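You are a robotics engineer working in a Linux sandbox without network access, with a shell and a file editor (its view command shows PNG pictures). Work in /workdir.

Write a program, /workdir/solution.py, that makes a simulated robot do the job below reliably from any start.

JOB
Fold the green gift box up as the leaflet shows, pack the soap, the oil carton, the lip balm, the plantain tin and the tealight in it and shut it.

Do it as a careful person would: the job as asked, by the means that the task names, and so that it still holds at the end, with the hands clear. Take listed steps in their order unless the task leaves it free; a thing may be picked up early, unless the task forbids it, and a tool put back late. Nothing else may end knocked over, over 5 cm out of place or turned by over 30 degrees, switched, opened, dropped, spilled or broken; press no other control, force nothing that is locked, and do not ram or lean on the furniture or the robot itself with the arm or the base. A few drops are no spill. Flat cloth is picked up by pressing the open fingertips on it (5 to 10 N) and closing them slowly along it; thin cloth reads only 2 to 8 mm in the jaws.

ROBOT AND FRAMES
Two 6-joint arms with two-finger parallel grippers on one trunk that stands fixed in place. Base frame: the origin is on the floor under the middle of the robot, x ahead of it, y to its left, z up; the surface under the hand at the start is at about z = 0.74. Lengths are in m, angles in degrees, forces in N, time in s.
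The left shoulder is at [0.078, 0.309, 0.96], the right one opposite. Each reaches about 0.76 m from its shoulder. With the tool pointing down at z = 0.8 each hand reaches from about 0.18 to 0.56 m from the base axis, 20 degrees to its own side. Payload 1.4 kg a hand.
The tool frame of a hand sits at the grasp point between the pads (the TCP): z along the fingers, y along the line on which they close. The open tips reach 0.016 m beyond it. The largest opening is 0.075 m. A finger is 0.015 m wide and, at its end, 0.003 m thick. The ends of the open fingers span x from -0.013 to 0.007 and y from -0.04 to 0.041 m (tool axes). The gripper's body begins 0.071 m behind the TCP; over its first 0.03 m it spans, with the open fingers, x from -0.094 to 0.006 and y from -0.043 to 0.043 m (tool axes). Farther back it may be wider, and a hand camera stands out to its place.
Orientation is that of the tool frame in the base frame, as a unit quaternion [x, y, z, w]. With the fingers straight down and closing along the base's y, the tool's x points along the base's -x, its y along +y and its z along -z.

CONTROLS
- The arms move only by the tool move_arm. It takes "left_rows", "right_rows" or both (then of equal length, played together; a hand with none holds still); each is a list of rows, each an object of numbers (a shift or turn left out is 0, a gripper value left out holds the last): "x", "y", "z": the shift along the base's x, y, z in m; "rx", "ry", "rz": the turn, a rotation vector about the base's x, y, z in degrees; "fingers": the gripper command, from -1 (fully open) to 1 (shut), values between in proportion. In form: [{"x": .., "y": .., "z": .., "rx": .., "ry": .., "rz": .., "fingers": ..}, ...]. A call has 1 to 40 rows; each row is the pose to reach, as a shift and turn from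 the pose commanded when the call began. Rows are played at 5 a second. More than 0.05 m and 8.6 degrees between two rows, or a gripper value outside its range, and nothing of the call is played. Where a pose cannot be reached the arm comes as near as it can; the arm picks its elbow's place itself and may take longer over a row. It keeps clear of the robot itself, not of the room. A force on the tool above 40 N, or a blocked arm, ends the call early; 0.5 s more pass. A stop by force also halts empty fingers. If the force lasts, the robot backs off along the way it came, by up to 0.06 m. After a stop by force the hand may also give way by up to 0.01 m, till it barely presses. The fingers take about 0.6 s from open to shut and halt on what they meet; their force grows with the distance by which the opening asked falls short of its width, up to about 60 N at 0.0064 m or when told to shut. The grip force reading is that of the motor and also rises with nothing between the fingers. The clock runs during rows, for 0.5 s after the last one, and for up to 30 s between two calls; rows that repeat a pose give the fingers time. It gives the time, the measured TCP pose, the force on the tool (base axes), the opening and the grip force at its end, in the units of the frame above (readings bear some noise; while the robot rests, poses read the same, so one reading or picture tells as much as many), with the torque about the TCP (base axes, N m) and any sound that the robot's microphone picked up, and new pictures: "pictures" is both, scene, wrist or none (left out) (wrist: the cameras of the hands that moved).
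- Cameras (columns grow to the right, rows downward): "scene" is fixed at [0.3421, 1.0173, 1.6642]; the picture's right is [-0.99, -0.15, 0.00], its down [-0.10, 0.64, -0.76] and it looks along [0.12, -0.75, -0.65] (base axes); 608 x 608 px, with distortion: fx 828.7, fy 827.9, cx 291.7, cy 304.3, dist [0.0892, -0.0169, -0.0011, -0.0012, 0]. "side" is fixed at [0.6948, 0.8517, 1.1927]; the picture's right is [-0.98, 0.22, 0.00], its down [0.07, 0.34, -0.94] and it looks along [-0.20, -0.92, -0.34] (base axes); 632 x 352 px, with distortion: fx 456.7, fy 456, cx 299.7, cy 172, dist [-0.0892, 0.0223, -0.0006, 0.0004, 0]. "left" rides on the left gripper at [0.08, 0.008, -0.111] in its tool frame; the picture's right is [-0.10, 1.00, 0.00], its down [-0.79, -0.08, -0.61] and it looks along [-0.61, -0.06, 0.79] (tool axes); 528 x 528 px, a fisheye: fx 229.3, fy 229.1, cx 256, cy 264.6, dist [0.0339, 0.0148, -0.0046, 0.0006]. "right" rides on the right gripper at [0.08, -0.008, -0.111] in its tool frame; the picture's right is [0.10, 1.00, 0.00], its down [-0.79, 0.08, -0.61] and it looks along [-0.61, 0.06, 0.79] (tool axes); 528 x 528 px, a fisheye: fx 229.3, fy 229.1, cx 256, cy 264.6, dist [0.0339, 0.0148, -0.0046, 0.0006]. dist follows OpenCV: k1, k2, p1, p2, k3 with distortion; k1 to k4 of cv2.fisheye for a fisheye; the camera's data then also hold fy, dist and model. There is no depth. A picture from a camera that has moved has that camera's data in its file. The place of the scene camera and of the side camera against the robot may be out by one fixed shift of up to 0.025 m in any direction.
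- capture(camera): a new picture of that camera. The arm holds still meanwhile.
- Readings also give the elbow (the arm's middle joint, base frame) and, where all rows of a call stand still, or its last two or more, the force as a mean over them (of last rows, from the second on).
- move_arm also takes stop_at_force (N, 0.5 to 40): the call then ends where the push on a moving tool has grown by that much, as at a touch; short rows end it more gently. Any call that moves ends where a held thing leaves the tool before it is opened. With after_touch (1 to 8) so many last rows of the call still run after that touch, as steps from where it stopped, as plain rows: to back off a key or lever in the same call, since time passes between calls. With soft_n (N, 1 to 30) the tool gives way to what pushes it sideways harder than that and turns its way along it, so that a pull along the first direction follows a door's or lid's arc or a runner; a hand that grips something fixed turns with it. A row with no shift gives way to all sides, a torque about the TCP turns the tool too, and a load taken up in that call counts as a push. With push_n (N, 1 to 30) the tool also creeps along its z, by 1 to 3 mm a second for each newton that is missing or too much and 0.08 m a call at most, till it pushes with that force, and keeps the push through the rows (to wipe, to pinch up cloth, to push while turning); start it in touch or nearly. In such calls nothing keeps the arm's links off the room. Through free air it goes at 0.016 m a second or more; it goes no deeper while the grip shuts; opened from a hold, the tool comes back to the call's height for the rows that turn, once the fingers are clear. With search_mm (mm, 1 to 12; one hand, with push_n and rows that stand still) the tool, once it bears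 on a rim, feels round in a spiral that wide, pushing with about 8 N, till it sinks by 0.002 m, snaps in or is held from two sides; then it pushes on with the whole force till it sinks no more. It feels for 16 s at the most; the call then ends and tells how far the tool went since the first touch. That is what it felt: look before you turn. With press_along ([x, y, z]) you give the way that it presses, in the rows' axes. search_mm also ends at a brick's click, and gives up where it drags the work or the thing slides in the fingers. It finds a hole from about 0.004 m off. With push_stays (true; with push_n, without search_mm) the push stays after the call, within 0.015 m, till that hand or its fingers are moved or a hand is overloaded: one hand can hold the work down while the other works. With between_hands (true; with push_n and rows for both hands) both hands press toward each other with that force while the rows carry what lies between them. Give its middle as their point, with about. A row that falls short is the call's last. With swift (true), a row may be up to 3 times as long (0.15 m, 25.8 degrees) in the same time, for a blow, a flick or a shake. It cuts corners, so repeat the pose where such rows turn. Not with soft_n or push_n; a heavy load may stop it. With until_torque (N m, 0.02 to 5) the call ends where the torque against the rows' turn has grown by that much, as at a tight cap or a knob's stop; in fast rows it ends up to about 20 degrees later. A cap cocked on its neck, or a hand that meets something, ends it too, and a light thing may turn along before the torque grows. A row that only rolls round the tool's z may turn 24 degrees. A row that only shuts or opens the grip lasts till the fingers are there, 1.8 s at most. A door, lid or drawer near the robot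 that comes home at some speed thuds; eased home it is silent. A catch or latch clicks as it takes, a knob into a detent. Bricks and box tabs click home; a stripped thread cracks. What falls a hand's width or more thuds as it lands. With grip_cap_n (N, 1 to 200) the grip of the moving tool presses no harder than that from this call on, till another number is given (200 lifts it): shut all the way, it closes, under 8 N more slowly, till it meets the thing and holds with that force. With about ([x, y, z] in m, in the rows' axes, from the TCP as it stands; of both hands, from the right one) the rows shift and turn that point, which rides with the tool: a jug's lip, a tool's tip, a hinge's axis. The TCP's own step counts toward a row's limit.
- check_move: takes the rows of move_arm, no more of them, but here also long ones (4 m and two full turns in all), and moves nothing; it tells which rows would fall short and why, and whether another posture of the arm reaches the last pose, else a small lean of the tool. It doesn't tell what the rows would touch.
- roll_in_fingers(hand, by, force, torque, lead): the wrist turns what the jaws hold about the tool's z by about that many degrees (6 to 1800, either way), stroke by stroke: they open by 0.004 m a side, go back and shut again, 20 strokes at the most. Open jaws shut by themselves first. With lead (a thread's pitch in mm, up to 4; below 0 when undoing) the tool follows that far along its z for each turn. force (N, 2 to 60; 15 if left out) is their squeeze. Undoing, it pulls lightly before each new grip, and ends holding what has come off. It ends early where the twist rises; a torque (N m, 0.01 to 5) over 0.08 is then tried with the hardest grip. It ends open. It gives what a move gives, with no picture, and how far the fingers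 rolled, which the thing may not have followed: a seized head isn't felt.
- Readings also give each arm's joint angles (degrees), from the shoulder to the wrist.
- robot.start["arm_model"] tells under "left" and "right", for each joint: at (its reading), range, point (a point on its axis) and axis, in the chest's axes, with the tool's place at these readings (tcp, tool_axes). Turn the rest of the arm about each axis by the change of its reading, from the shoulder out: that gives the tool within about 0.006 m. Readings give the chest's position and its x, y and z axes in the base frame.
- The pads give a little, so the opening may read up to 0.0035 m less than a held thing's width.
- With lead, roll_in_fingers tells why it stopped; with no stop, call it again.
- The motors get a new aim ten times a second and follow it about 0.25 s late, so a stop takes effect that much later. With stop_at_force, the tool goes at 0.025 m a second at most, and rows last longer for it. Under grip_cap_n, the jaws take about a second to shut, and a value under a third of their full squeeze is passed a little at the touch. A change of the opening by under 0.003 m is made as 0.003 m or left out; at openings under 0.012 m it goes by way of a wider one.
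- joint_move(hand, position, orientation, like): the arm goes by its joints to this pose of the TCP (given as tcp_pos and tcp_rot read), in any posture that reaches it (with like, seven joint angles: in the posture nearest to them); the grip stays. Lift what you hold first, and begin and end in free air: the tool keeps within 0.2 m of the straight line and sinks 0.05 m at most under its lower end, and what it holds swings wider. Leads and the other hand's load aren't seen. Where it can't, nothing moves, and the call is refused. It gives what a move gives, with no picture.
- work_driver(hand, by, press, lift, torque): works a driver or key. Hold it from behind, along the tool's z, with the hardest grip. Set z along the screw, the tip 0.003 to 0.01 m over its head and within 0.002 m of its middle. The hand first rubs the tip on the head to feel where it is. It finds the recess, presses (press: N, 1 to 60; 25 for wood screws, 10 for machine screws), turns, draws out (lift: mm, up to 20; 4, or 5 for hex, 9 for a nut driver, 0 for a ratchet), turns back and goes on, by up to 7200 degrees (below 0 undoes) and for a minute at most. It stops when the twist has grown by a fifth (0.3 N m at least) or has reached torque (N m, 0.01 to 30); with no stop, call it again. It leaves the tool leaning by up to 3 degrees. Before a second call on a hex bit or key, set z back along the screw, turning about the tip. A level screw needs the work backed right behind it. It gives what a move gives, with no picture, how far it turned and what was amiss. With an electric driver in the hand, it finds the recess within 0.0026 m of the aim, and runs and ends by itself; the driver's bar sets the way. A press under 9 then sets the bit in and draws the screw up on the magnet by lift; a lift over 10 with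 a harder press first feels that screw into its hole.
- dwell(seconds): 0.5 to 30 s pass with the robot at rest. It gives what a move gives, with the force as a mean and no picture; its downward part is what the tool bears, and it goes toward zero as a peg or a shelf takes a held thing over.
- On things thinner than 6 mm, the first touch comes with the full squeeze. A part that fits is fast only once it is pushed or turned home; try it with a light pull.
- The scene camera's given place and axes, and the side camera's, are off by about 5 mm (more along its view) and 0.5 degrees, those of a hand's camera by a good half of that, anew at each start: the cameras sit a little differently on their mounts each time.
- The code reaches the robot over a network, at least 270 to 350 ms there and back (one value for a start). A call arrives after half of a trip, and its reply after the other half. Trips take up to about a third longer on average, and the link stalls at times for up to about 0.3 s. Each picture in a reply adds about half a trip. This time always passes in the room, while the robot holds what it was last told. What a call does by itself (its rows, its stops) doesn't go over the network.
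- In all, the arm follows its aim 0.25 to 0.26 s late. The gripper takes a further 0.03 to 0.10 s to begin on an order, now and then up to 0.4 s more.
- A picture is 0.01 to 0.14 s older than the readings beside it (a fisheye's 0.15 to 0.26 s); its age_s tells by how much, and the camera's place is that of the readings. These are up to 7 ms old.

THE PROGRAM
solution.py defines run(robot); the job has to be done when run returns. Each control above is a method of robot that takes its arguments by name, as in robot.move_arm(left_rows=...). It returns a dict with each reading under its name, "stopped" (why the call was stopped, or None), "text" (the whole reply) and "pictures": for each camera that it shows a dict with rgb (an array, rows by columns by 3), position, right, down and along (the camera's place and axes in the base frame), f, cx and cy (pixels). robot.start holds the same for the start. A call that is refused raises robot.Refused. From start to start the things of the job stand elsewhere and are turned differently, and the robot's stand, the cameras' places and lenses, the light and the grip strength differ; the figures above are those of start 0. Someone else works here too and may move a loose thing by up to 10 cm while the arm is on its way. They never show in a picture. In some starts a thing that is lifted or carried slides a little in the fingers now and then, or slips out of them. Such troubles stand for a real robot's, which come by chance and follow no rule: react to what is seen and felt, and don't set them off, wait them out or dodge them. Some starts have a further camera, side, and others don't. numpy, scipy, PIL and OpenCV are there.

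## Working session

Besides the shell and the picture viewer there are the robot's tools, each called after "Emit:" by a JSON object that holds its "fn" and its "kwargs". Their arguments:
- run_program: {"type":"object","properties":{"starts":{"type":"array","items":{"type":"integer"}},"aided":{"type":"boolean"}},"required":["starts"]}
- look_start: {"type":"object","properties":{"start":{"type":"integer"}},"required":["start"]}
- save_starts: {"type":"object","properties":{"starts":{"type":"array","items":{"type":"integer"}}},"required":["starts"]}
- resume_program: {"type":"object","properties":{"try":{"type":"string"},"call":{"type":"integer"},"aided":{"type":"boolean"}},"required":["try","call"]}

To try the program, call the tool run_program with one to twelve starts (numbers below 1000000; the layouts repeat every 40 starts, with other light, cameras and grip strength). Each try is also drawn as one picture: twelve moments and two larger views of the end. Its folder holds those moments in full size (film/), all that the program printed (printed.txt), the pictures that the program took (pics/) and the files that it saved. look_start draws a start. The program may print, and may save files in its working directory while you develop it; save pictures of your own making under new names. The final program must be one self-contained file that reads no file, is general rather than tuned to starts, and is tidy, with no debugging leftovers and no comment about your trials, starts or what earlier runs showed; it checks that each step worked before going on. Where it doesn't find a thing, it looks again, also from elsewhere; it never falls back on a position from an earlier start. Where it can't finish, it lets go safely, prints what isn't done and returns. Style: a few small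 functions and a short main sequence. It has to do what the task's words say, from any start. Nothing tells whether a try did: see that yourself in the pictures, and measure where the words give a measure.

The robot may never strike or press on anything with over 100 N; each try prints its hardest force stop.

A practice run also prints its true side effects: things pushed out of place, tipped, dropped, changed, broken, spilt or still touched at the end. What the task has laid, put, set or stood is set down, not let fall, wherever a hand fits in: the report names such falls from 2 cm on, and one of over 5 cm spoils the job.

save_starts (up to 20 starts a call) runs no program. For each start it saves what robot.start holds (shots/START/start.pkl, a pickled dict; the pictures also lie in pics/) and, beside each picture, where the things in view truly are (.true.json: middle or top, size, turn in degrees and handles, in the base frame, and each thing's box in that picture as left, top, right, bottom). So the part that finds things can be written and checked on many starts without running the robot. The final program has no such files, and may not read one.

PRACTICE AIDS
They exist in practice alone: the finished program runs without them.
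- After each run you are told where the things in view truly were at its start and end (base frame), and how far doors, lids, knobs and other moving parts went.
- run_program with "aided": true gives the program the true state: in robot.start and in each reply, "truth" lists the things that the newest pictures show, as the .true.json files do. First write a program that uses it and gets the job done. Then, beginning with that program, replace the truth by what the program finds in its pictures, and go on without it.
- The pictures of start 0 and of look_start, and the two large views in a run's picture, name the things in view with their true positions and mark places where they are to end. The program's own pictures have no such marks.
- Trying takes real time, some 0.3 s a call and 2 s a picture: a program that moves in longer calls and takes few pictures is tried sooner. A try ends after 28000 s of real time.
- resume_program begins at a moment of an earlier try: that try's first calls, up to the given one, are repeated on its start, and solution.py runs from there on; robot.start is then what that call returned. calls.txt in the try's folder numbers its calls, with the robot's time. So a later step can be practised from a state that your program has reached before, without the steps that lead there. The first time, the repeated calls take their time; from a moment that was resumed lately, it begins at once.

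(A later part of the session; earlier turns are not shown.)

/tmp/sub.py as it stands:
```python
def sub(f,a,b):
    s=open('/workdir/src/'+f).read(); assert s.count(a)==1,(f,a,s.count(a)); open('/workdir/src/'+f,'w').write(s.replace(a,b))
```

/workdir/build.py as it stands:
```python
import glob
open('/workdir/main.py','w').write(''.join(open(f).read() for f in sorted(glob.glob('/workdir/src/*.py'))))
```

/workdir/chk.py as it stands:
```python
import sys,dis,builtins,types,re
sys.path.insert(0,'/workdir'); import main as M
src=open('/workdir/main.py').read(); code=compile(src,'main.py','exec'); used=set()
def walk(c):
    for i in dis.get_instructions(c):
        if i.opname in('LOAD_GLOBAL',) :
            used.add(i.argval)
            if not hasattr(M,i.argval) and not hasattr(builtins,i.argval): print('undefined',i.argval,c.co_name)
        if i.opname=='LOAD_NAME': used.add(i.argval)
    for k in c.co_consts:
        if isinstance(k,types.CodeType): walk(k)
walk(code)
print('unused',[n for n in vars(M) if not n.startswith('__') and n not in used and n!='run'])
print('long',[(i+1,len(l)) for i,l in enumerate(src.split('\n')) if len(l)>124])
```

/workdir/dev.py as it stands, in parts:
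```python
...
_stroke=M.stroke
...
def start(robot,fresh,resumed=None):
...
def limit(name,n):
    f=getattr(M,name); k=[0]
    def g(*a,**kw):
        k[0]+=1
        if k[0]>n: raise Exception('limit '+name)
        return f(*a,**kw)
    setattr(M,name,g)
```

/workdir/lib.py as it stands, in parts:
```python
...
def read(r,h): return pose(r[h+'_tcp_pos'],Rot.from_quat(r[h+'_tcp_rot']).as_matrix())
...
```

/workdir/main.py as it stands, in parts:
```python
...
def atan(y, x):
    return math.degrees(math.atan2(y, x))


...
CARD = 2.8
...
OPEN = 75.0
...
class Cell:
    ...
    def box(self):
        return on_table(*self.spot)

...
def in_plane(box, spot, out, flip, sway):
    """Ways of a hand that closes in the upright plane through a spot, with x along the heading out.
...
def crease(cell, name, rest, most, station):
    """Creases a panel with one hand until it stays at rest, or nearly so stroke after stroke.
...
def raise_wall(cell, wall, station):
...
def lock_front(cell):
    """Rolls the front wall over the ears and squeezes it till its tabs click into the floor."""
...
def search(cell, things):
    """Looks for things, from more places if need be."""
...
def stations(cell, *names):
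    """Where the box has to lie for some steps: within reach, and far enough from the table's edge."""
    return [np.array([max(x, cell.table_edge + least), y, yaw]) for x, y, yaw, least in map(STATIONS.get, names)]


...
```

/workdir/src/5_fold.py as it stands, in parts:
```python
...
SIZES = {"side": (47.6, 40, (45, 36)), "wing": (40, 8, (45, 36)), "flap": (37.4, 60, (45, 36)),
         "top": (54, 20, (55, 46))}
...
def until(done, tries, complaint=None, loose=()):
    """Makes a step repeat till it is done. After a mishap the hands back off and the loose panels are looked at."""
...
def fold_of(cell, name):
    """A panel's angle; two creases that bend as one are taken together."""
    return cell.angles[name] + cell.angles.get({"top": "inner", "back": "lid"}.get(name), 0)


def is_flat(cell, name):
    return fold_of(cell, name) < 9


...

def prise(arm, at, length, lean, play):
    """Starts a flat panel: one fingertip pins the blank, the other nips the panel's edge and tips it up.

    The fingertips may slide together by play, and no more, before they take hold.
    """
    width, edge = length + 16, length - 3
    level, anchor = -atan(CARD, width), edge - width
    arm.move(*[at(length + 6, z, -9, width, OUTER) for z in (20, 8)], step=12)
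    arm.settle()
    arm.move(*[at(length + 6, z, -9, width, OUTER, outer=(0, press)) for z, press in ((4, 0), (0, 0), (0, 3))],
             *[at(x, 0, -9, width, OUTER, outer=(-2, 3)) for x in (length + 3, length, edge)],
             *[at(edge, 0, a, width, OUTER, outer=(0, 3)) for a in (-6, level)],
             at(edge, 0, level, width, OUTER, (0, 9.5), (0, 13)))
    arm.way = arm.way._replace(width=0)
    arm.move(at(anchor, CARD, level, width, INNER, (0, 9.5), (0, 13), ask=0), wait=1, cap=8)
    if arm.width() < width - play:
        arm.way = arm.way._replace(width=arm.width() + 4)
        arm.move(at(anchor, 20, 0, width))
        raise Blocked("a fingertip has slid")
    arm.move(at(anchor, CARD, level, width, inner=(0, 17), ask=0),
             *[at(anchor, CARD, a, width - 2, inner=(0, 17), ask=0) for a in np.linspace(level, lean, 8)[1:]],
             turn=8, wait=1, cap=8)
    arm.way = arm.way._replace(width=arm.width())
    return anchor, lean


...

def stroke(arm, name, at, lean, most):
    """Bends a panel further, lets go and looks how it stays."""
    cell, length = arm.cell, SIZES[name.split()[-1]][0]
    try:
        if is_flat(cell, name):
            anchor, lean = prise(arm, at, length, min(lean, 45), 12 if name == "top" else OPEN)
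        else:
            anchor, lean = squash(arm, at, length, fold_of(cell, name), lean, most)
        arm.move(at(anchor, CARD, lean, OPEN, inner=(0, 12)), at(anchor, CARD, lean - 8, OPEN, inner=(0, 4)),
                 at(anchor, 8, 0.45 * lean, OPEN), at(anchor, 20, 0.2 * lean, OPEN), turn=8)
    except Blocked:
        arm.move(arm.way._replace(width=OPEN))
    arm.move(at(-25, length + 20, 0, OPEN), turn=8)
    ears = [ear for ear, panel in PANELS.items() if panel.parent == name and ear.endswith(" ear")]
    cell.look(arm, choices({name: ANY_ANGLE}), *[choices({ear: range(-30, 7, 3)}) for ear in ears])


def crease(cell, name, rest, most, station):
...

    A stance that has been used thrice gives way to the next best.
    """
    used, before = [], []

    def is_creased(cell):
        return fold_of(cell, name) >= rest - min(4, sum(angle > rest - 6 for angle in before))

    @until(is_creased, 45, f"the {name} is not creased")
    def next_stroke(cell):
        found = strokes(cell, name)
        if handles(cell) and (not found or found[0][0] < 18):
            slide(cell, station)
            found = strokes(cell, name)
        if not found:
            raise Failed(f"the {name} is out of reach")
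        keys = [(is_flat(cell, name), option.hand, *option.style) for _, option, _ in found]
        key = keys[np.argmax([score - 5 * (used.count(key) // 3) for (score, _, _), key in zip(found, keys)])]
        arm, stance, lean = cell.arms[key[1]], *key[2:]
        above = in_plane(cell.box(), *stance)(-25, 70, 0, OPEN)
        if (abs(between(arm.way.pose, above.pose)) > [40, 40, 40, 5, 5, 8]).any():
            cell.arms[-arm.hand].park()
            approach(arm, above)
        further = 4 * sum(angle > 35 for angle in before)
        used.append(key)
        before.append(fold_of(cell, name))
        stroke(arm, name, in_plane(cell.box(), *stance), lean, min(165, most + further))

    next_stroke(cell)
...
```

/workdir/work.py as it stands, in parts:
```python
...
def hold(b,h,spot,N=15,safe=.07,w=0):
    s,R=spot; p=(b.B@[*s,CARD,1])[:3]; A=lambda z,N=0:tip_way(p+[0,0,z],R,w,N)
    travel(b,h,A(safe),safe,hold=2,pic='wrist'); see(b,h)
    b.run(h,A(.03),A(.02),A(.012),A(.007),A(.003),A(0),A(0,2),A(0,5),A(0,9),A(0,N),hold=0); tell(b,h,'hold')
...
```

```bash
cd /workdir && cat > /tmp/e1.py <<'EOF'
exec(open('/tmp/sub.py').read())
sub('5_fold.py', '''def prise(arm, at, length, lean, play):
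    """Starts a flat panel: one fingertip pins the blank, the other nips the panel's edge and tips it up.

    The fingertips may slide together by play, and no more, before they take hold.
    """
    width, edge = length + 16, length - 3
    level, anchor = -atan(CARD, width), edge - width
''', '''def prise(arm, at, length, lean, width, least):
    """Starts a flat panel: one fingertip pins the blank, the other nips the panel's edge and tips it up.

    The fingertips come down width apart, and are not to slide closer than least before they take hold.
    """
    edge = length - 3
    level, anchor = -atan(CARD, width), edge - width
''')
sub('5_fold.py', "    if arm.width() < width - play:\n", "    if arm.width() < least:\n")
sub('5_fold.py', '''def stroke(arm, name, at, lean, most):
    """Bends a panel further, lets go and looks how it stays."""
    cell, length = arm.cell, SIZES[name.split()[-1]][0]
    try:
        if is_flat(cell, name):
            anchor, lean = prise(arm, at, length, min(lean, 45), 12 if name == "top" else OPEN)
''', '''def prise_widths(name, tries):
    """The width for prising a panel and the least that it may shrink to.

    The top is pinned nearer to its crease try by try, but never on the narrow strip beyond it.
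    """
    length = SIZES[name.split()[-1]][0]
    if name != "top":
        return length + 16, 0
    width = length + max(16 - 1.5 * (tries % 14), 6)
    return width, max(width - 12, length - 3)


def stroke(arm, name, at, lean, most, tries):
    """Bends a panel further, lets go and looks how it stays."""
    cell, length = arm.cell, SIZES[name.split()[-1]][0]
    try:
        if is_flat(cell, name):
            anchor, lean = prise(arm, at, length, min(lean, 45), *prise_widths(name, tries))
''')
sub('5_fold.py', "@until(is_creased, 45,", "@until(is_creased, 120,")
sub('5_fold.py', '''        used.append(key)
        before.append(fold_of(cell, name))
        stroke(arm, name, in_plane(cell.box(), *stance), lean, min(165, most + further))
''', '''        used.append(key)
        before.append(fold_of(cell, name))
        stroke(arm, name, in_plane(cell.box(), *stance), lean, min(165, most + further), len(used) - 1)
''')
EOF
python3 /tmp/e1.py && python3 build.py && python3 chk.py; cat dev.py; cat src/7_main.py
```

```text
unused []
long [(698, 126), (774, 125), (1262, 126), (1341, 128), (1593, 126), (1634, 126)]
"""development hooks round main.py: log, snapshots"""
import os, main as M, numpy as np, sys, pickle, glob, copy, traceback, time, cv2
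np.set_printoptions(precision=1,suppress=True,linewidth=220)
TRUE={'front wall':'front','wall top':'top','inner wall':'inner','back wall':'back','lid':'lid','lid flap':'flap'}
for s,n in (('left','far'),('right','near')): TRUE.update({s+' side':n+' side',s+' front ear':n+' front ear',s+' back ear':n+' back ear',s+' lid wing':n+' wing'})
SHORT={n:(''.join(w[0] for w in n.split()) if ' ' in n else n) for n in TRUE.values()}
class G: n=0; ang={}; box=np.zeros(3); tilt=0; things={}; shown={}; sbox=np.zeros(3); snaps={}; looks=[]; t0=time.time()
def say(*a): open('log.txt','a').write(' '.join(str(x) for x in a)+'\n')
def I(v): return '('+' '.join('%.0f'%x for x in v)+')'
def truth(r):
    for t in r.get('truth',[]):
        n=t['name'].replace('green gift box','').strip()
        if n in TRUE and 'now' in t: G.ang[TRUE[n]]=t['now']
        elif n=='': G.box=np.array([t['centre'][0]*1e3,t['centre'][1]*1e3,t['yaw']%360-180]); G.tilt=t['tilt']
        elif 'centre' in t: G.things[n]=t
def where():
    f=sys._getframe(2); out=[]
    while f:
        if f.f_code.co_filename.endswith(('main.py','solution.py','exp.py')) and f.f_code.co_name not in ('play','call','capture','run'): out.append(f.f_code.co_name)
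        f=f.f_back
    return '<'.join(out[:2])
def changes():
    o=''
    if (abs(G.box-G.sbox)>[1.5,1.5,.8]).any(): o+=' box'+I(G.box); G.sbox=G.box
    if G.tilt>1: o+=' tilt%.0f'%G.tilt
    for k,v in G.ang.items():
        if abs(v-G.shown.get(k,0))>2: o+=' %s=%.0f'%(SHORT[k],v); G.shown[k]=v
    return o
_call=M.Cell.call
def call(c,control,**a):
    r=_call(c,control,**a); G.n+=1; truth(r)
    if control=='move_arm':
        arm=c.arms[M.LEFT if 'left_rows' in a else M.RIGHT]; tip=M.carry(np.linalg.inv(c.box())@arm.where(),M.TIP)
        ex=' '.join(l for l in r['text'].split('\n') if l.startswith('heard'))+(' STOP '+r['stopped'][:45] if r['stopped'] else '')+(' REACH '+r['text'][r['text'].index('out of reach')-60:][:160] if 'out of reach' in r['text'] else '')
        say('m',G.n,'t%d'%r['time'],where(),arm.name[0],I(tip),'e'+I(arm.miss(arm.way.pose)),'w%.0f'%arm.width(),'g%.0f'%r[arm.name+'_gripper_force'],changes(),ex)
    return r
M.Cell.call=call
def state(c):
    d={k:v for k,v in c.__dict__.items() if k not in ('robot','reply','arms')}
    return copy.deepcopy((d,{h:{k:v for k,v in a.__dict__.items() if k!='cell'} for h,a in c.arms.items()}))
def snap(c): G.snaps[G.n]=(c.reply['time'],c.reply['left_tcp_pos'],c.reply['right_tcp_pos'],state(c))
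_look=M.Cell.look
def look(c,arm=None,*loose,**kw):
    before=state(c); out=_look(c,arm,*loose,**kw); inv=np.linalg.inv
    G.looks.append(dict(n=G.n,before=before,hand=arm and arm.hand,loose=loose,kw=kw,reply={k:v for k,v in c.reply.items() if k not in ('pictures','truth')},ang=dict(G.ang),box=G.box,cams=[G.cams[k] for k in ['scene']+([arm.name] if arm else [])]))
    bad=' '.join('%s:%.0f/%.0f'%(SHORT[k],v,G.ang[k]) for k,v in c.angles.items() if k in G.ang and abs(v-G.ang[k])>3.5)
    say('L',G.n,where(),arm.name[0] if arm else '-',c.support,'d'+str(c.spot-G.box) if G.ang else I(c.spot),'err',arm.error if arm else '','T%.0f/%.0f'%(M.fold_of(c,'back'),G.ang.get('back',0)+G.ang.get('lid',0)) if kw else '','BAD '+bad if bad else '',changes(),
        '' if G.ang else ' '.join('%s~%.0f'%(SHORT[k],c.angles[k]) for g in loose for k in g[0])); return out
M.Cell.look=look
_back=M.Cell.back_off
def back_off(c,*l): say('B',G.n,traceback.format_exc()[-120:].replace('\n','|')); _back(c,*l)
M.Cell.back_off=back_off
_cap=M.Cell.capture; G.cams={}; G.npic=0
def capture(c,camera):
    p=_cap(c,camera); G.npic+=1; G.cams[camera]=({k:v for k,v in c.reply['pictures'][camera].items() if k!='rgb'},camera,G.npic); return p
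M.Cell.capture=capture
_move=M.Arm.move
def move(a,*w,**k): _move(a,*w,**k); snap(a.cell)
M.Arm.move=move
def step(name):
    f=getattr(M,name)
    def g(c,*a,**k):
        n=G.n; out=f(c,*a,**k)
        if G.n==n: return out
        c.call('dwell',seconds=.5); snap(c)
        say('S',G.n,'t%d'%c.reply['time'],name,*[getattr(x,'name',x) for x in a][:1],'box'+I(G.box if G.ang else c.spot),' '.join('%s=%.0f'%(SHORT[k],v) for k,v in (G.ang or c.angles).items() if abs(v)>2)); return out
    setattr(M,name,g)
for n in ('survey','clear_way','crease','slide','turn_ear','raise_wall','stand_back','lock_front','pack','tuck_lid','press_lid'): step(n)
_notice=M.notice
def notice(t,views,floor=0):
    ok=_notice(t,views,floor); tr=G.things.get(t.name)
    say('N',t.name,ok,I(t.spot) if ok else '','true'+I([*np.array(tr['centre'])*1e3,(tr['yaw'])%180-90,tr['tilt']]) if tr else ''); return ok
M.notice=notice
_pair=M.best_pair
def best_pair(*a):
    s,w,h=_pair(*a); say('P',round(s) if w else None,w and (w.hand,np.round(w.style).tolist(),h.style[0])); return s,w,h
M.best_pair=best_pair
_stroke=M.stroke
def stroke(arm,name,at,lean,most):
    a=M.fold_of(arm.cell,name); _stroke(arm,name,at,lean,most); R=at(0,0,0,0).pose
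    say('K',name,arm.name[0],'lean%d'%lean,'sway%.0f'%np.degrees(np.arcsin(-R[2,0])),'%.0f->%.0f'%(a,M.fold_of(arm.cell,name)),'true',*['%.0f'%G.ang.get(k,0) for k in [name]+['inner']*(name=='top')])
M.stroke=stroke
def start(robot,fresh,resumed=None):
    truth(robot.start)
    try:
        if robot.start['time']==0: fresh(robot)
        else:
            hit=[]
            for f in sorted(glob.glob('/workdir/runs/*/cell.pkl'))[::-1]:
                if os.path.getsize(f)<100: continue
                hit+=[(abs(v[0]-robot.start['time'])+200*np.abs(np.subtract([v[1],v[2]],[robot.start['left_tcp_pos'],robot.start['right_tcp_pos']])).max(),f,n,v) for n,v in pickle.load(open(f,'rb')).items()]
                if hit and min(h[0] for h in hit)<.03: break
            off,f,n,v=min(hit,key=lambda h:h[0]); hit=[(n,v)]; say('match',off,robot.start['time'],robot.start['left_tcp_pos'],robot.start['right_tcp_pos']); assert off<1
            G.n,(_,_,_,(d,arms))=hit[-1]; c=M.Cell.__new__(M.Cell); d.setdefault('gains',dict(scene=1,left=1,right=1)); c.__dict__.update(d,robot=robot,reply=robot.start,arms={})
            for h,a in arms.items(): c.arms[h]=M.Arm.__new__(M.Arm); c.arms[h].__dict__.update(a,cell=c)
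            say('resumed',f,G.n); resumed(c)
    except Exception: say('X',traceback.format_exc()[-420:].replace('\n','|'))
    finally: pickle.dump(G.snaps,open('cell.pkl','wb')); pickle.dump(G.looks,open('looks.pkl','wb')); say('wall',round(time.time()-G.t0))

def limit(name,n):
    f=getattr(M,name); k=[0]
    def g(*a,**kw):
        k[0]+=1
        if k[0]>n: raise Exception('limit '+name)
        return f(*a,**kw)
    setattr(M,name,g)
# ---------------------------------------------------------------- shutting

FLAP_REST = 58
AJAR = 63  # the lid's angle at which the flap is bent in
LID_OPEN = choices({"back": range(10, 90, 5), "lid": range(0, 76, 5), "flap": [FLAP_REST]})
LID_TUCKED = [{"back": 88, "lid": lid, "flap": 150 - 0.7 * lid} for lid in range(77, 97, 3)]


def lid_ways(cell, flip, sway):
    """Ways with the shut fingers near the lid's end, and with one near its hinge and one behind the back wall."""
    at = in_plane(cell.box(), (0, 0), -90, flip, sway)

    def point(back, lid, out, away):
        return carry(panel_poses({"back": back, "lid": lid})[INDEX["lid"]], [0, PANELS["lid"].hinge[1] - out, -away])[1:]

    def under_lid(back, lid, force=0, away=0, behind=0):
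        v, z = point(back, lid, 94 + back / 8, away)
        return at(behind - v, z, -52, 0, INNER, (-force * sin(back), -force * cos(back)))

    def on_lid(back, lid, ahead=0, down=0, behind=0, away=0):
        v, z = point(back, lid, 52, away)
        lean = min(atan(z - 34, max(v + 68, 0)), 52) if back > 80 else 52
        width = min(np.hypot(z - 34, v + 68), 70) if back > 80 else np.clip(1.3 * (z - 32), 0, 66)
        return at(-v, z, -lean, width, INNER, (-ahead, down), (-behind, 0))

    return under_lid, on_lid


def flap_ways(cell, flip, sway):
    """Ways with the shut fingertips on the front wall's ridge, and on the flap's outer face."""
    at = in_plane(cell.box(), (0, 0), 90, flip, sway)

    def on_ridge(height, force=0, out=0, lean=48):
        return at(61 + out, 54 + height, -lean, 0, 0, (-0.22 * force, force))

    def on_flap(lid, flap, force=0, away=0):
        poses = panel_poses({"back": 89, "lid": lid, "flap": flap})
        _, v, z = carry(poses[INDEX["flap"]], [0, -266, -2.5 - away])
        return at(v, z, -30, 0, 0, (-force, 0.15 * force))

    return on_ridge, on_flap


def shutting_styles(cell):
    """For each hand the best stance for shutting the lid, or None."""
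    lid, flap = [], []
    for _, flip, sway in stances(range(-20, 21, 10)):
        (under_lid, on_lid), (on_ridge, _) = lid_ways(cell, flip, sway), flap_ways(cell, flip, sway)
        ways = [under_lid(0, 8, behind=55), under_lid(90, 36), on_lid(85, 15), on_lid(90, 45), on_lid(90, 90)]
        lid.append(Option(RIGHT, ways, abs(sway), (flip, sway)))
        flap.append(Option(LEFT, [on_ridge(0), on_ridge(70, out=45), on_ridge(0, lean=0)], abs(sway), (flip, sway)))
    found = {RIGHT: ranked(lid), LEFT: ranked(flap)}
    return {hand: best[0][1].style for hand, best in found.items()} if all(found.values()) else None


def lid_stances(cell, station):
    """Both hands' stances for working the lid, once the box lies where there are any."""
    cell.park()
    if not shutting_styles(cell):
        slide(cell, station)
    styles = shutting_styles(cell)
    if not styles:
        raise Failed("the lid is out of reach")
    return styles


def hold_ridge(cell, station):
    """The left hand holds the box down by its front wall. Returns both hands' stances."""
    left, styles = cell.arms[LEFT], lid_stances(cell, station)
    approach(left, flap_ways(cell, *styles[LEFT])[0](40, out=25))
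    on_ridge, _ = flap_ways(cell, *styles[LEFT])
    left.move(on_ridge(12), step=10)
    left.settle()
    left.move(*[on_ridge(height, force) for height, force in ((4, 0), (0, 0), (0, 4), (0, 17))])
    return styles


@until(lambda cell, station: fold_of(cell, "back") >= 54, 3, "the back wall is not up", [LID_OPEN])
def stand_back(cell, station):
    """Creases the back wall by pushing it upright by the lid and holding it there for a while."""
    styles, right = hold_ridge(cell, station), cell.arms[RIGHT]
    under_lid, _ = lid_ways(cell, *styles[RIGHT])
    right.travel(under_lid(0, 8, behind=55))
    right.move(under_lid(0, 8), step=15)
    right.guide(*[under_lid(back, 8 + 0.3 * back, 2) for back in np.linspace(0, 90, 8)[1:]], limit=16)
    cell.angles.update(back=90, lid=35)
    cell.call("dwell", seconds=6)
    right.move(*[under_lid(back, 8 + 0.3 * back) for back in (75, 60, 45)], under_lid(35, 18, behind=40), step=20)
    cell.park()
    cell.look(None, choices({"back": range(8, 65, 4), "lid": range(0, 53, 4)}))


def swing_lid(cell, on_lid):
    """Pushes the back wall upright by the lid."""
    right, start = cell.arms[RIGHT], np.array([cell.angles["back"], cell.angles["lid"]])
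    end = np.array([90, max(start[1] + 6, 28)])
    right.travel(backed(on_lid(*start, away=25), 110))
    right.move(on_lid(*start, away=25), step=20)
    right.guide(*[on_lid(*start + k * (end - start), 4 * k) for k in np.linspace(0, 1, 5)], limit=16)
    cell.angles.update(back=90, lid=end[1])


def lower_lid(cell, on_lid, on_ridge):
    """Brings the lid down till the wings are in, takes the left hand off the ridge and sets the lid by sight
    so that the flap can swing in over the ridge. Returns by how much more the lid has to be asked to turn."""
    left, right, more = cell.arms[LEFT], cell.arms[RIGHT], 0
    right.guide(on_lid(90, 38, 3, 1), on_lid(90, 46, 2, 3, 2), limit=16)
    right.move(on_lid(90, 48, 0, 3, 1), step=8, wait=1)
    left.move(on_ridge(0), on_ridge(6, out=8), on_ridge(25, out=60), on_ridge(65, out=50, lean=30), step=15)
    right.guide(on_lid(90, 55, 0, 4, 1))
    for _ in range(5):
        right.move(on_lid(90, AJAR + more, 0, 4, 1), step=4, wait=3)
        cell.angles.update(back=89, flap=FLAP_REST)
        cell.look(left, guesses=choices({"lid": [AJAR + off for off in (0, -6, 6, 12, -12, 18, -18, -24)]}))
        beyond = fold_of(cell, "back") - 89 - AJAR
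        if beyond < -11 and more >= 0:
            raise Blocked("a wing is caught on a side")
        if -6 < beyond < 2:
            break
        more -= np.clip(beyond + 1.5, -6, 9)
    return more


def tuck_flap(cell, on_lid, on_flap, more):
    """The left hand bends the flap in behind the front wall while the right pushes against it."""
    left, right, forward = cell.arms[LEFT], cell.arms[RIGHT], cell.box()[:3, 1]
    stop, extra = right.miss(right.way.pose) @ forward, np.zeros(3)
    left.move(on_flap(AJAR, FLAP_REST, away=12), step=12)
    left.settle()
    for lid, flap in [(AJAR, flap) for flap in np.linspace(FLAP_REST, 116, 7)] + [(67, 115), (71, 113), (75, 111), (79, 108)]:
        force = 0.11 * (flap - FLAP_REST)
        right.move(on_lid(90, lid + more, 0, 4 + (lid - AJAR) / 5, 1 + 0.7 * force))
        way, given = on_flap(lid, flap, force), right.miss(right.way.pose) @ forward - stop + 0.4 * force
        extra = left.guide(way._replace(pose=pose(-given * forward) @ way.pose), extra=extra)
    right.move(on_lid(90, 84 + more / 2, 0, 8, 5), step=8)
    left.move(on_flap(78, 108, 3), step=8)
    right.move(on_lid(90, 85, 0, 8, 2), step=8)
    left.move(on_flap(76, 100, away=6), on_flap(72, 100, away=25), step=10)


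def see_lid(cell, on_ridge):
    cell.arms[LEFT].travel(on_ridge(70, out=55, lean=30))
    cell.look(cell.arms[LEFT], [angles for angles in LID_OPEN + LID_TUCKED if angles["back"] >= 45 and angles["lid"] >= 35])
    cell.park()


@until(lambda cell, station: fold_of(cell, "back") > 162, 4, "the lid's flap is not tucked in", [LID_OPEN + LID_TUCKED])
def tuck_lid(cell, station):
    """Swings the lid over, tucks its flap in and holds it down for a while."""
    styles, right = hold_ridge(cell, station), cell.arms[RIGHT]
    (_, on_lid), (on_ridge, _) = lid_ways(cell, *styles[RIGHT]), flap_ways(cell, *styles[LEFT])
    swing_lid(cell, on_lid)
    more = lower_lid(cell, on_lid, on_ridge)
    on_ridge, on_flap = flap_ways(cell, *styles[LEFT])
    tuck_flap(cell, on_lid, on_flap, more)
    right.guide(*[on_lid(90, lid, 0, 8, 2) for lid in (88, 91, 92)])
    cell.call("dwell", seconds=10)
    right.move(*[on_lid(90, 90, away=away)._replace(width=OPEN) for away in (0, 15, 90)], step=12)
    right.park()
    see_lid(cell, on_ridge)


@until(lambda cell, station: fold_of(cell, "back") > 176, 2, "the lid is not quite down", [LID_TUCKED])
def press_lid(cell, station):
    """Presses the lid flush: one fingertip bears on the lid, the other comes to rest on the front wall."""
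    left, style = cell.arms[LEFT], lid_stances(cell, station)[LEFT]
    approach(left, flap_ways(cell, *style)[0](70, out=25, lean=30))
    at = in_plane(cell.box(), (0, 0), 90, *style)
    left.move(at(63, 85, 0, 26, OUTER))
    left.settle()
    left.move(*[at(63, z, 0, 26, OUTER, (0, force), (0, force)) for z, force in ((70, 0), (60, 2), (54, 4), (52, 7))], step=8)
    cell.call("dwell", seconds=10)
    left.rise()
    see_lid(cell, flap_ways(cell, *style)[0])


# ---------------------------------------------------------------- the job

STATIONS = {"near side": (400, 10, 20, 90), "far side": (345, 10, 20, 30), "ears": (370, 0, 0, 28),
            "near wing": (420, 0, -15, 128), "final": (400, 0, 0, 108)}


def survey(cell):
    """Finds the blank and the things, and from them how far the table surely reaches."""
    cell.park()
    for _ in range(2):
        cell.look()
    things = things_to_pack()
    search(cell, things)
    cell.things = things
    cell.table_edge = min(cell.edges()[:, 0].min() + 12, *(thing.spot[0] - 25 for thing in things))


def stations(cell, *names):
    """Where the box has to lie for some steps: within reach, and far enough from the table's edge."""
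    return [np.array([max(x, cell.table_edge + least), y, yaw]) for x, y, yaw, least in map(STATIONS.get, names)]


def raise_sides(cell):
    for_near_side, for_far_side, _ = route = stations(cell, "near side", "far side", "ears")
    clear_way(cell, route)
    found = strokes(cell, "near side")
    if cell.spot[0] < 400 and (not found or found[0][0] < 8):
        crease(cell, "far side", 58, 150, for_far_side)
    crease(cell, "near side", 81, 150, for_near_side)
    if is_flat(cell, "far side"):
        slide(cell, for_far_side)
    crease(cell, "far side", 81, 150, for_far_side)


def turn_ears(cell):
    for_ears, _ = route = stations(cell, "ears", "final")
    clear_way(cell, route)
    for name in ("far front ear", "near front ear", "far back ear", "near back ear"):
        turn_ear(cell, name, for_ears)


def fold_front(cell):
    for_ears, _ = route = stations(cell, "ears", "final")
    clear_way(cell, route)
    crease(cell, "top", 64, 140, for_ears)
    raise_wall(cell, "front", for_ears)
    lock_front(cell)


def fold_lid(cell):
    for_ears, for_near_wing, final = route = stations(cell, "ears", "near wing", "final")
    clear_way(cell, route)
    crease(cell, "far wing", 88, 160, for_ears)
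    slide(cell, for_near_wing)
    crease(cell, "near wing", 88, 160, for_near_wing)
    crease(cell, "flap", 55, 122, final)
    raise_wall(cell, "back", final)
    stand_back(cell, final)


def pack_things(cell):
    recheck(cell)
    for thing in cell.things:
        pack(cell, thing)
    arm = cell.arms[LEFT]
    cell.park()
    arm.travel(grip_at([380, cell.spot[1], 0], 0)(120, OPEN))
    views = cell.look(arm)[1:]
    for thing in cell.things:
        if has_moved(thing, views, CARD):
            pack(cell, thing)


def shut_lid(cell):
    final, = stations(cell, "final")
    tuck_lid(cell, final)
    press_lid(cell, final)


STEPS = {"finding the blank and the things": survey, "raising the sides": raise_sides, "turning the ears in": turn_ears,
         "locking the front wall": fold_front, "folding the lid": fold_lid, "packing": pack_things, "shutting": shut_lid}


@until(lambda cell, name: name in cell.done, 3, "the hands are held up time and again")
def carry_out(cell, name):
    STEPS[name](cell)
    cell.done.append(name)


def run(robot):
    cell = Cell(robot)
    try:
        for name in STEPS:
            carry_out(cell, name)
        print("The box is folded, packed and shut.")
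    except (Failed, robot.Refused) as trouble:
        with suppress(Failed, robot.Refused):
            cell.back_off()
        print(f"Stopped because {trouble}. Not done: {', '.join(name for name in STEPS if name not in cell.done)}.")
```

```bash
cd /workdir && python3 - <<'EOF'
s=open('dev.py').read()
s=s.replace("def stroke(arm,name,at,lean,most):\n    a=M.fold_of(arm.cell,name); _stroke(arm,name,at,lean,most);","def stroke(arm,name,at,lean,most,tries):\n    a=M.fold_of(arm.cell,name); _stroke(arm,name,at,lean,most,tries);")
open('dev.py','w').write(s)
EOF
cat > solution.py <<'EOF'
import sys; sys.path.insert(0,'/workdir')
import dev, main as M, numpy as np
def go(c):
    dev.limit('stroke',22)
    M.crease(c,'top',64,140,M.stations(c,'ears')[0])
def run(robot): dev.start(robot,M.run,go)
EOF
grep -n '^[LmKS] \?26[5-9]\|^[LmKS] 27[0-2]' runs/092_start59/log.txt | cut -c1-160
```

```text
215:m 265 t630 move<travel l (-95 450 205) e(1 -0 -1) w75 g0  
216:S 266 t631 turn_ear near back ear box(368 3 -1) nfe=82 ns=84 nbe=83 fbe=82 fs=85 ffe=82
217:L 267 recheck<clear_way - 199 d[ 0.2 -3.4  0. ] err  BAD ffe:87/82 fbe:90/82  
223:S 268 t635 clear_way [array([370,   0,   0]), array([408.9,   0. ,   0. ])] box(368 3 -1) nfe=82 ns=84 nbe=83 fbe=82 fs=85 ffe=82
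224:m 269 t640 move<travel l (-25 129 68) e(5 -2 2) w75 g0  
225:L 272 approach<next_stroke l 301 d[ 0.  -3.8  0.1] err [-1.1  0.2  0.   4.2 -2.5  0.3] BAD ffe:87/82 fbe:89/82  
```

Emit:
{"fn": "resume_program", "kwargs": {"try": "092_start59", "call": 269, "aided": true}}

```text
start 59: the program ran to its end; ended at 937 s after 124 calls; force stops 1, the hardest at 40 N; side effects: none; picture: runs/096_start59/film.png
truly, at the start (base frame, m): green gift box middle [0.448, 0.008, 0.741], turned 174.0 degrees; soap middle [0.419, 0.361, 0.75], turned 78.0 degrees; green gift box inside top [0.447, 0.006, 0.743], turned 174.0 degrees; oil carton middle [0.391, -0.406, 0.751], turned 43.0 degrees; lip balm middle [0.388, -0.326, 0.751], turned 67.0 degrees; plantain tin middle [0.344, 0.28, 0.749], turned 114.0 degrees; tealight middle [0.504, 0.292, 0.748], turned -33.0 degrees; green gift box right front ear middle [0.332, 0.113, 0.741], turned to -0.0 degrees (shut 90.0, open 0.0); green gift box right side middle [0.322, 0.021, 0.741], turned to 0.0 degrees (shut 90.0, open 0.0); green gift box right lid wing middle [0.315, -0.16, 0.741], turned to 0.0 degrees (shut 90.0, open 0.0); green gift box right back ear middle [0.313, -0.07, 0.741], turned to 0.0 degrees (shut 90.0, open 0.0); green gift box wall top middle [0.46, 0.126, 0.741], turned to -0.0 degrees (shut 90.0, open 0.0); green gift box front wall middle [0.457, 0.098, 0.741], turned to -0.0 degrees (shut 90.0, open 0.0); green gift box inner wall middle [0.463, 0.153, 0.741], turned to -0.0 degrees (shut 90.0, open 0.0); green gift box lid middle [0.43, -0.169, 0.741], turned to -0.0 degrees (shut 90.0, open 0.0); green gift box back wall middle [0.438, -0.083, 0.741], turned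 to -0.0 degrees (shut 90.0, open 0.0)
truly, at the end (base frame, m): green gift box middle [0.376, 0.014, 0.742], turned 178.0 degrees; soap middle [0.419, 0.361, 0.75], turned 78.0 degrees; green gift box inside top [0.376, 0.012, 0.743], turned 178.0 degrees; oil carton middle [0.391, -0.406, 0.751], turned 43.0 degrees; lip balm middle [0.438, -0.345, 0.751], turned 68.0 degrees; plantain tin middle [0.344, 0.28, 0.749], turned 114.0 degrees; tealight middle [0.504, 0.292, 0.748], turned -33.0 degrees; green gift box inner wall middle [0.38, 0.139, 0.768], turned to 58.8 degrees (shut 90.0, open 0.0); green gift box right front ear middle [0.303, 0.084, 0.769], turned to 82.0 degrees (shut 90.0, open 0.0); green gift box wall top middle [0.38, 0.133, 0.743], turned to 22.5 degrees (shut 90.0, open 0.0); green gift box front wall middle [0.379, 0.105, 0.742], turned to 0.1 degrees (shut 90.0, open 0.0); green gift box left front ear middle [0.453, 0.079, 0.769], turned to 81.4 degrees (shut 90.0, open 0.0); green gift box right side middle [0.272, 0.018, 0.766], turned to 83.7 degrees (shut 90.0, open 0.0); green gift box left side middle [0.48, 0.011, 0.766], turned to 84.7 degrees (shut 90.0, open 0.0); green gift box right back ear middle [0.297, -0.05, 0.769], turned to 82.3 degrees (shut 90.0, open 0.0); green gift box left back ear middle [0.45, -0.056, 0.768], turned to 81.4 degrees (shut 90.0, open 0.0)
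truly, parts that move: green gift box right front ear turns from 90 (shut) to 0 (open) degrees: -0 at the start, -0 to 82.4 on the way, 82 at the end; green gift box right side turns from 90 (shut) to 0 (open) degrees: 0 at the start, 0 to 90 on the way, 83.7 at the end; green gift box right lid wing turns from 90 (shut) to 0 (open) degrees: 0 at the start, 0 to 0.3 on the way, 0.3 at the end; green gift box right back ear turns from 90 (shut) to 0 (open) degrees: 0 at the start, 0 to 82.7 on the way, 82.3 at the end; green gift box wall top turns from 90 (shut) to 0 (open) degrees: -0 at the start, -0.4 to 45.8 on the way, 22.5 at the end; green gift box front wall turns from 90 (shut) to 0 (open) degrees: -0 at the start, -0.3 to 0.3 on the way, 0.1 at the end; green gift box inner wall turns from 90 (shut) to 0 (open) degrees: -0 at the start, -1.5 to 109.7 on the way, 58.8 at the end; green gift box lid turns from 90 (shut) to 0 (open) degrees: -0 at the start, -0 to 0.1 on the way, 0.1 at the end
```

```bash
cd /workdir && grep -E '^K|^B|^X|prise' runs/096_start59/log.txt | cut -c1-170 | head -90
```

```text
m 270 t651 move<prise l (-25 145 12) e(5 -4 2) w70 g0  box(368 3 -1) nfe=82 ffe=82 ns=84 fs=85 nbe=83 fbe=82 
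m 271 t652 settle<prise l (-18 139 14) e(-2 2 -1) w70 g0  
m 272 t655 move<prise l (-25 136 -1) e(5 -5 2) w70 g0  
m 273 t662 move<prise l (-25 134 -1) e(5 -3 2) w65 g9  box(368 1 -1) 
m 274 t665 move<prise l (-27 117 15) e(7 4 12) w34 g0  box(367 3 -1) 
K top l lean55 sway10 -0->0 true 0 -0
m 280 t676 move<prise l (-25 144 12) e(5 -3 2) w68 g0  
m 281 t677 settle<prise l (-18 141 13) e(-2 1 0) w68 g0  
m 282 t681 move<prise l (-26 138 -2) e(6 -6 3) w67 g0  
m 283 t687 move<prise l (-26 136 -2) e(6 -4 4) w63 g9  
m 284 t691 move<prise l (-30 117 10) e(10 4 16) w22 g0  box(365 5 -1) 
K top l lean55 sway10 0->-0 true 0 -0
m 290 t701 move<prise l (-25 145 11) e(5 -2 2) w69 g0  
m 291 t702 settle<prise l (-16 141 14) e(-4 1 -1) w69 g0  
m 292 t706 move<prise l (-25 138 -2) e(5 -5 4) w66 g0  
m 293 t712 move<prise l (-25 136 -2) e(5 -3 4) w62 g11  
m 294 t715 move<prise l (-27 121 16) e(7 2 10) w41 g0  
K top l lean55 sway10 -0->-0 true 1 -0
m 300 t726 move<prise l (-4 145 11) e(4 -2 2) w65 g0  
m 301 t727 settle<prise l (-0 142 13) e(0 1 0) w65 g0  
m 302 t731 move<prise l (-7 139 -2) e(7 -6 4) w64 g0  
m 303 t737 move<prise l (-8 137 -3) e(8 -4 4) w60 g7  
m 304 t740 move<prise l (-9 121 14) e(9 2 11) w37 g0  
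K top l lean55 sway10 -0->-0 true 1 -0
m 310 t751 move<prise l (-5 146 11) e(5 -2 2) w64 g0  
m 311 t752 settle<prise l (0 144 12) e(-0 -0 1) w64 g0  
m 312 t755 move<prise l (-6 140 -2) e(6 -6 4) w63 g0  
m 313 t761 move<prise l (-6 138 -3) e(6 -4 4) w58 g5  
m 314 t764 move<prise l (-9 125 14) e(9 -1 11) w36 g0  
K top l lean55 sway10 -0->-0 true 1 -1
m 320 t775 move<prise l (-4 147 10) e(4 -3 2) w62 g0  
m 321 t776 settle<prise l (2 144 14) e(-2 0 -1) w62 g0  
m 322 t780 move<prise l (-6 139 -3) e(6 -4 4) w62 g0  
m 323 t786 move<prise l (-7 138 -3) e(7 -3 4) w59 g10  
m 324 t789 move<prise l (-8 124 15) e(8 2 9) w41 g0  
K top l lean55 sway10 -0->-0 true 1 -1
m 334 t806 move<prise l (-6 148 9) e(6 -2 4) w61 g0  
m 335 t807 settle<prise l (0 145 12) e(-0 0 1) w61 g0  
m 336 t810 move<prise l (-6 140 -2) e(6 -4 3) w61 g0  
m 337 t817 move<prise l (-6 139 -2) e(6 -3 4) w57 g11  
m 338 t820 move<prise l (-7 124 15) e(7 2 9) w36 g0  top=3 
K top l lean55 sway20 -0->0 true 3 -2
m 344 t831 move<prise l (-6 149 8) e(6 -3 5) w60 g0  
m 345 t832 settle<prise l (1 145 12) e(-1 0 0) w60 g0  
m 346 t836 move<prise l (-5 140 -2) e(5 -4 3) w60 g0  
m 347 t842 move<prise l (-6 139 -3) e(6 -2 4) w55 g8  
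m 348 t845 move<prise l (-5 131 18) e(5 -3 5) w49 g6  top=27 inner=25 
K top l lean55 sway20 0->11 true 7 6
K top r lean46 sway10 12->57 true 20 38
K top r lean55 sway10 57->78 true 22 59
```

```bash
cd /workdir && tail -5 runs/096_start59/calls.txt | cut -c1-150; tail -12 runs/096_start59/log.txt | cut -c1-170; grep -h '^S.*crease top' runs/*/log.txt | grep -o 'top=.*' | awk '{print $1,$2}' | grep inner | sort | uniq -c | head -20; grep -l '^S.*crease top.*inner=' runs/*/log.txt
```

```text
389 931.5 s move_arm
390 933.0 s dwell
391 933.3 s capture
392 934.0 s capture
393 936.3 s dwell
L 382 stroke<next_stroke r 263 d[-1.2 -1.8  0.4] err [-0.4  0.4  1.4  0.4 -1.2  2.8]  BAD top:56/20 inner:1/38 ffe:89/81  
K top r lean46 sway10 12->57 true 20 38
m 383 t918 move<set_anchor r (-23 109 4) e(3 5 7) w75 g0  
m 384 t919 settle<set_anchor r (-16 114 13) e(-4 -1 -2) w75 g0  
m 385 t922 move<set_anchor r (-22 111 -1) e(2 3 4) w75 g0  
m 386 t925 move<squash r (-26 79 8) e(6 4 5) w23 g0  box(371 6 -1) top=46 inner=110 
m 388 t930 move<stroke r (-16 129 33) e(-4 -16 -6) w75 g0  box(376 14 -2) top=22 inner=59 
m 389 t931 move<stroke r (-9 155 85) e(-12 -27 -11) w75 g0  
L 392 stroke<next_stroke r 267 d[-0.  -1.2  0.3] err [-0.4  0.5  1.4  0.2 -1.1  2.7]  BAD top:76/22 inner:1/59 ffe:89/81  
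K top r lean55 sway10 57->78 true 22 59
S 393 t936 crease top box(376 14 -2) top=22 inner=59 nfe=82 ffe=81 ns=84 fs=85 nbe=82 fbe=81
wall 277
      1 top=22 inner=59
      1 top=57 inner=21
      1 top=68 inner=3
      2 top=70 inner=5
      1 top=72 inner=5
runs/071_start34/log.txt
runs/074_start24/log.txt
runs/078_start24/log.txt
runs/079_start24/log.txt
runs/087_start17/log.txt
runs/087_start28/log.txt
runs/087_start30/log.txt
runs/087_start36/log.txt
runs/089_start17/log.txt
runs/089_start23/log.txt
runs/089_start50/log.txt
runs/089_start60/log.txt
runs/089_start62/log.txt
runs/089_start79/log.txt
runs/091_start23/log.txt
runs/091_start47/log.txt
runs/091_start51/log.txt
runs/091_start54/log.txt
runs/091_start55/log.txt
runs/091_start58/log.txt
runs/091_start78/log.txt
runs/092_start43/log.txt
runs/092_start59/log.txt
runs/092_start61/log.txt
runs/092_start71/log.txt
runs/096_start59/log.txt
```

```bash
cd /workdir && for f in $(grep -l '^S.*crease top.*inner=' runs/*/log.txt); do echo "$f $(grep '^S.*crease top' $f | grep -o ' top=[0-9]*\| inner=[-0-9]*' | tr -d '\n') | $(grep -c '^L.*lock_front' $f) $(grep '^S.*lock_front' $f | grep -o ' front=[0-9]*\| top=[0-9]*\| inner=[-0-9]*' | tr -d '\n')"; done
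cat > solution.py <<'EOF'
import sys; sys.path.insert(0,'/workdir')
import dev, main as M, numpy as np
def go(c):
    for_ears=M.stations(c,'ears')[0]
    M.raise_wall(c,'front',for_ears); M.lock_front(c)
def run(robot): dev.start(robot,M.run,go)
EOF
```

```text
runs/071_start34/log.txt  top=57 inner=21 | 1 
runs/074_start24/log.txt  inner=13 top=81 | 8 
runs/078_start24/log.txt  inner=59 top=13 | 8 
runs/079_start24/log.txt  inner=3 top=72 | 2  inner=98 top=81 front=90
runs/087_start17/log.txt  inner=4 top=72 | 2  inner=96 top=83 front=90
runs/087_start28/log.txt  inner=2 top=67 | 2  inner=98 top=81 front=90
runs/087_start30/log.txt  inner=5 top=69 | 2  front=90 inner=97 top=82
runs/087_start36/log.txt  inner=5 top=73 | 4  inner=97 top=82 front=90
runs/089_start17/log.txt  inner=7 top=69 | 4  inner=98 top=81 front=90
runs/089_start23/log.txt  top=70 inner=5 | 4  front=90 top=82 inner=97
runs/089_start50/log.txt  inner=10 top=66 | 2  inner=99 top=80 front=90
runs/089_start60/log.txt  inner=2 top=68 | 2  inner=99 top=80 front=90
runs/089_start62/log.txt  inner=11 top=65 | 2  inner=98 top=81 front=90
runs/089_start79/log.txt  inner=6 top=69 | 2  inner=99 top=80 front=90
runs/091_start23/log.txt  top=70 inner=5 | 2  front=90 top=81 inner=98
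runs/091_start47/log.txt  inner=4 top=67 | 2  inner=99 top=80 front=90
runs/091_start51/log.txt  inner=3 top=68 | 2  inner=98 top=80 front=90
runs/091_start54/log.txt  inner=13 top=64 | 2  inner=98 top=81 front=90
runs/091_start55/log.txt  inner=76 | 8 
runs/091_start58/log.txt  inner=4 top=66 | 2  inner=98 top=81 front=90
runs/091_start78/log.txt  inner=3 top=66 | 2  front=90 inner=98 top=81
runs/092_start43/log.txt  inner=4 top=71 | 2  inner=99 top=80 front=90
runs/092_start59/log.txt  top=72 inner=5 | 2  top=80 front=90 inner=99
runs/092_start61/log.txt  inner=3 top=67 | 2  inner=98 top=81 front=90
runs/092_start71/log.txt  top=68 inner=3 | 4  top=80 inner=99 front=90
runs/096_start59/log.txt  top=22 inner=59 | 0 
```

Emit:
{"fn": "resume_program", "kwargs": {"try": "096_start59", "call": 393, "aided": true}}

```text
start 59: the program ran to its end; ended at 1303 s after 184 calls; force stops 1, the hardest at 40 N; side effects: none; picture: runs/097_start59/film.png
truly, at the start (base frame, m): green gift box middle [0.448, 0.008, 0.741], turned 174.0 degrees; soap middle [0.419, 0.361, 0.75], turned 78.0 degrees; green gift box inside top [0.447, 0.006, 0.743], turned 174.0 degrees; oil carton middle [0.391, -0.406, 0.751], turned 43.0 degrees; lip balm middle [0.388, -0.326, 0.751], turned 67.0 degrees; plantain tin middle [0.344, 0.28, 0.749], turned 114.0 degrees; tealight middle [0.504, 0.292, 0.748], turned -33.0 degrees; green gift box right front ear middle [0.332, 0.113, 0.741], turned to -0.0 degrees (shut 90.0, open 0.0); green gift box right side middle [0.322, 0.021, 0.741], turned to 0.0 degrees (shut 90.0, open 0.0); green gift box right lid wing middle [0.315, -0.16, 0.741], turned to 0.0 degrees (shut 90.0, open 0.0); green gift box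 right back ear middle [0.313, -0.07, 0.741], turned to 0.0 degrees (shut 90.0, open 0.0); green gift box wall top middle [0.46, 0.126, 0.741], turned to -0.0 degrees (shut 90.0, open 0.0); green gift box front wall middle [0.457, 0.098, 0.741], turned to -0.0 degrees (shut 90.0, open 0.0); green gift box inner wall middle [0.463, 0.153, 0.741], turned to -0.0 degrees (shut 90.0, open 0.0); green gift box lid middle [0.43, -0.169, 0.741], turned to -0.0 degrees (shut 90.0, open 0.0); green gift box back wall middle [0.438, -0.083, 0.741], turned to -0.0 degrees (shut 90.0, open 0.0)
truly, at the end (base frame, m): green gift box middle [0.411, 0.055, 0.741], turned 179.0 degrees; soap middle [0.419, 0.361, 0.75], turned 78.0 degrees; green gift box inside top [0.411, 0.053, 0.743], turned 179.0 degrees; oil carton middle [0.391, -0.406, 0.751], turned 43.0 degrees; lip balm middle [0.438, -0.345, 0.751], turned 68.0 degrees; plantain tin middle [0.344, 0.28, 0.749], turned 114.0 degrees; tealight middle [0.504, 0.292, 0.748], turned -33.0 degrees; green gift box lid flap middle [0.408, -0.204, 0.742], turned to 0.1 degrees (shut 90.0, open 0.0); green gift box wall top middle [0.413, 0.152, 0.784], turned to 33.1 degrees (shut 90.0, open 0.0); green gift box inner wall middle [0.412, 0.131, 0.796], turned to 71.4 degrees (shut 90.0, open 0.0); green gift box right front ear middle [0.337, 0.123, 0.769], turned to 82.6 degrees (shut 90.0, open 0.0); green gift box front wall middle [0.412, 0.137, 0.761], turned to 51.7 degrees (shut 90.0, open 0.0); green gift box right lid wing middle [0.294, -0.124, 0.742], turned to 0.2 degrees (shut 90.0, open 0.0); green gift box lid middle [0.409, -0.122, 0.742], turned to -0.0 degrees (shut 90.0, open 0.0); green gift box left front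 ear middle [0.487, 0.121, 0.769], turned to 83.2 degrees (shut 90.0, open 0.0); green gift box right side middle [0.307, 0.056, 0.766], turned to 84.0 degrees (shut 90.0, open 0.0)
truly, parts that move: green gift box right front ear turns from 90 (shut) to 0 (open) degrees: -0 at the start, -0 to 97.8 on the way, 82.6 at the end; green gift box right side turns from 90 (shut) to 0 (open) degrees: 0 at the start, 0 to 90 on the way, 84 at the end; green gift box right lid wing turns from 90 (shut) to 0 (open) degrees: 0 at the start, 0 to 0.3 on the way, 0.2 at the end; green gift box right back ear turns from 90 (shut) to 0 (open) degrees: 0 at the start, 0 to 83.3 on the way, 82.7 at the end; green gift box wall top turns from 90 (shut) to 0 (open) degrees: -0 at the start, -0.4 to 59.8 on the way, 33.1 at the end; green gift box front wall turns from 90 (shut) to 0 (open) degrees: -0 at the start, -0.3 to 91.5 on the way, 51.7 at the end; green gift box inner wall turns from 90 (shut) to 0 (open) degrees: -0 at the start, -1.5 to 121.9 on the way, 71.4 at the end; green gift box lid turns from 90 (shut) to 0 (open) degrees: -0 at the start, -0.1 to 0.1 on the way, -0 at the end
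```

```bash
cd /workdir && cat > /tmp/w.py <<'EOF'
import glob,re
rows=[]
for f in sorted(glob.glob('runs/08[79]_*/log.txt')+glob.glob('runs/09[12]_*/log.txt')):
    L=open(f).read().split('\n'); pr=[]; prev=(0,0)
    for l in L:
        if l.startswith('m') and 'move<prise' in l: pr.append(l)
        if l.startswith('K'):
            if l.startswith('K top') and len(pr)>=4:
                w0=int(re.search(r' w(\d+)',pr[-2]).group(1)); w1=int(re.search(r' w(\d+)',pr[-1]).group(1))
                t,i=map(int,l.split('true')[1].split())
                rows.append((w0,w1,t-prev[0],i-prev[1],f[5:-8]))
            if l.startswith('K top'): prev=tuple(map(int,l.split('true')[1].split()))
            pr=[]
import collections
by=collections.defaultdict(list)
for r in rows: by[r[0]].append(r)
for w in sorted(by):
    v=by[w]; print(w,len(v),'set',sum(r[2]>=2 for r in v),'inner',[(r[1],r[2],r[3],r[4]) for r in v if r[3]>=2])
EOF
python3 /tmp/w.py
```

```text
35 1 set 0 inner []
49 1 set 0 inner []
52 8 set 3 inner []
54 1 set 0 inner [(30, -2, 14, '091_start55')]
60 1 set 0 inner []
61 12 set 4 inner [(55, 13, 2, '091_start51')]
62 36 set 9 inner [(54, 12, 2, '087_start28')]
63 36 set 17 inner []
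64 72 set 13 inner []
65 44 set 17 inner [(28, 9, 2, '087_start36')]
66 27 set 10 inner []
67 5 set 1 inner []
68 1 set 1 inner []
70 1 set 0 inner []
```

```bash
cd /workdir && cat > /tmp/e2.py <<'EOF'
exec(open('/tmp/sub.py').read())
sub('5_fold.py', '''def prise(arm, at, length, lean, width, least):
    """Starts a flat panel: one fingertip pins the blank, the other nips the panel's edge and tips it up.

    The fingertips come down width apart, and are not to slide closer than least before they take hold.
    """
    edge = length - 3
''','''def prise(arm, at, length, lean, play):
    """Starts a flat panel: one fingertip pins the blank, the other nips the panel's edge and tips it up.

    The fingertips may slide together by play, and no more, before they take hold.
    """
    width, edge = length + 16, length - 3
''')
sub('5_fold.py', "    if arm.width() < least:\n", "    if arm.width() < width - play:\n")
s=open('src/5_fold.py').read()
a=s.index('def prise_widths'); b=s.index('def stroke(arm')
open('src/5_fold.py','w').write(s[:a]+s[b:])
sub('5_fold.py', "def stroke(arm, name, at, lean, most, tries):","def stroke(arm, name, at, lean, most):")
sub('5_fold.py', "*prise_widths(name, tries))",'12 if name == "top" else OPEN)')
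sub('5_fold.py', "@until(is_creased, 120,", "@until(is_creased, 150,")
sub('5_fold.py', "min(165, most + further), len(used) - 1)","min(165, most + further))")
s=open('dev.py').read()
s=s.replace("def stroke(arm,name,at,lean,most,tries):\n    a=M.fold_of(arm.cell,name); _stroke(arm,name,at,lean,most,tries);","def stroke(arm,name,at,lean,most):\n    a=M.fold_of(arm.cell,name); _stroke(arm,name,at,lean,most);")
open('dev.py','w').write(s)
EOF
python3 /tmp/e2.py && python3 build.py && python3 chk.py && cat > solution.py <<'EOF'
import sys; sys.path.insert(0,'/workdir')
import dev, main as M, numpy as np
def run(robot): dev.start(robot,M.run,None)
EOF
```

```text
unused []
long [(698, 126), (774, 125), (1250, 126), (1329, 128), (1581, 126), (1622, 126)]
```

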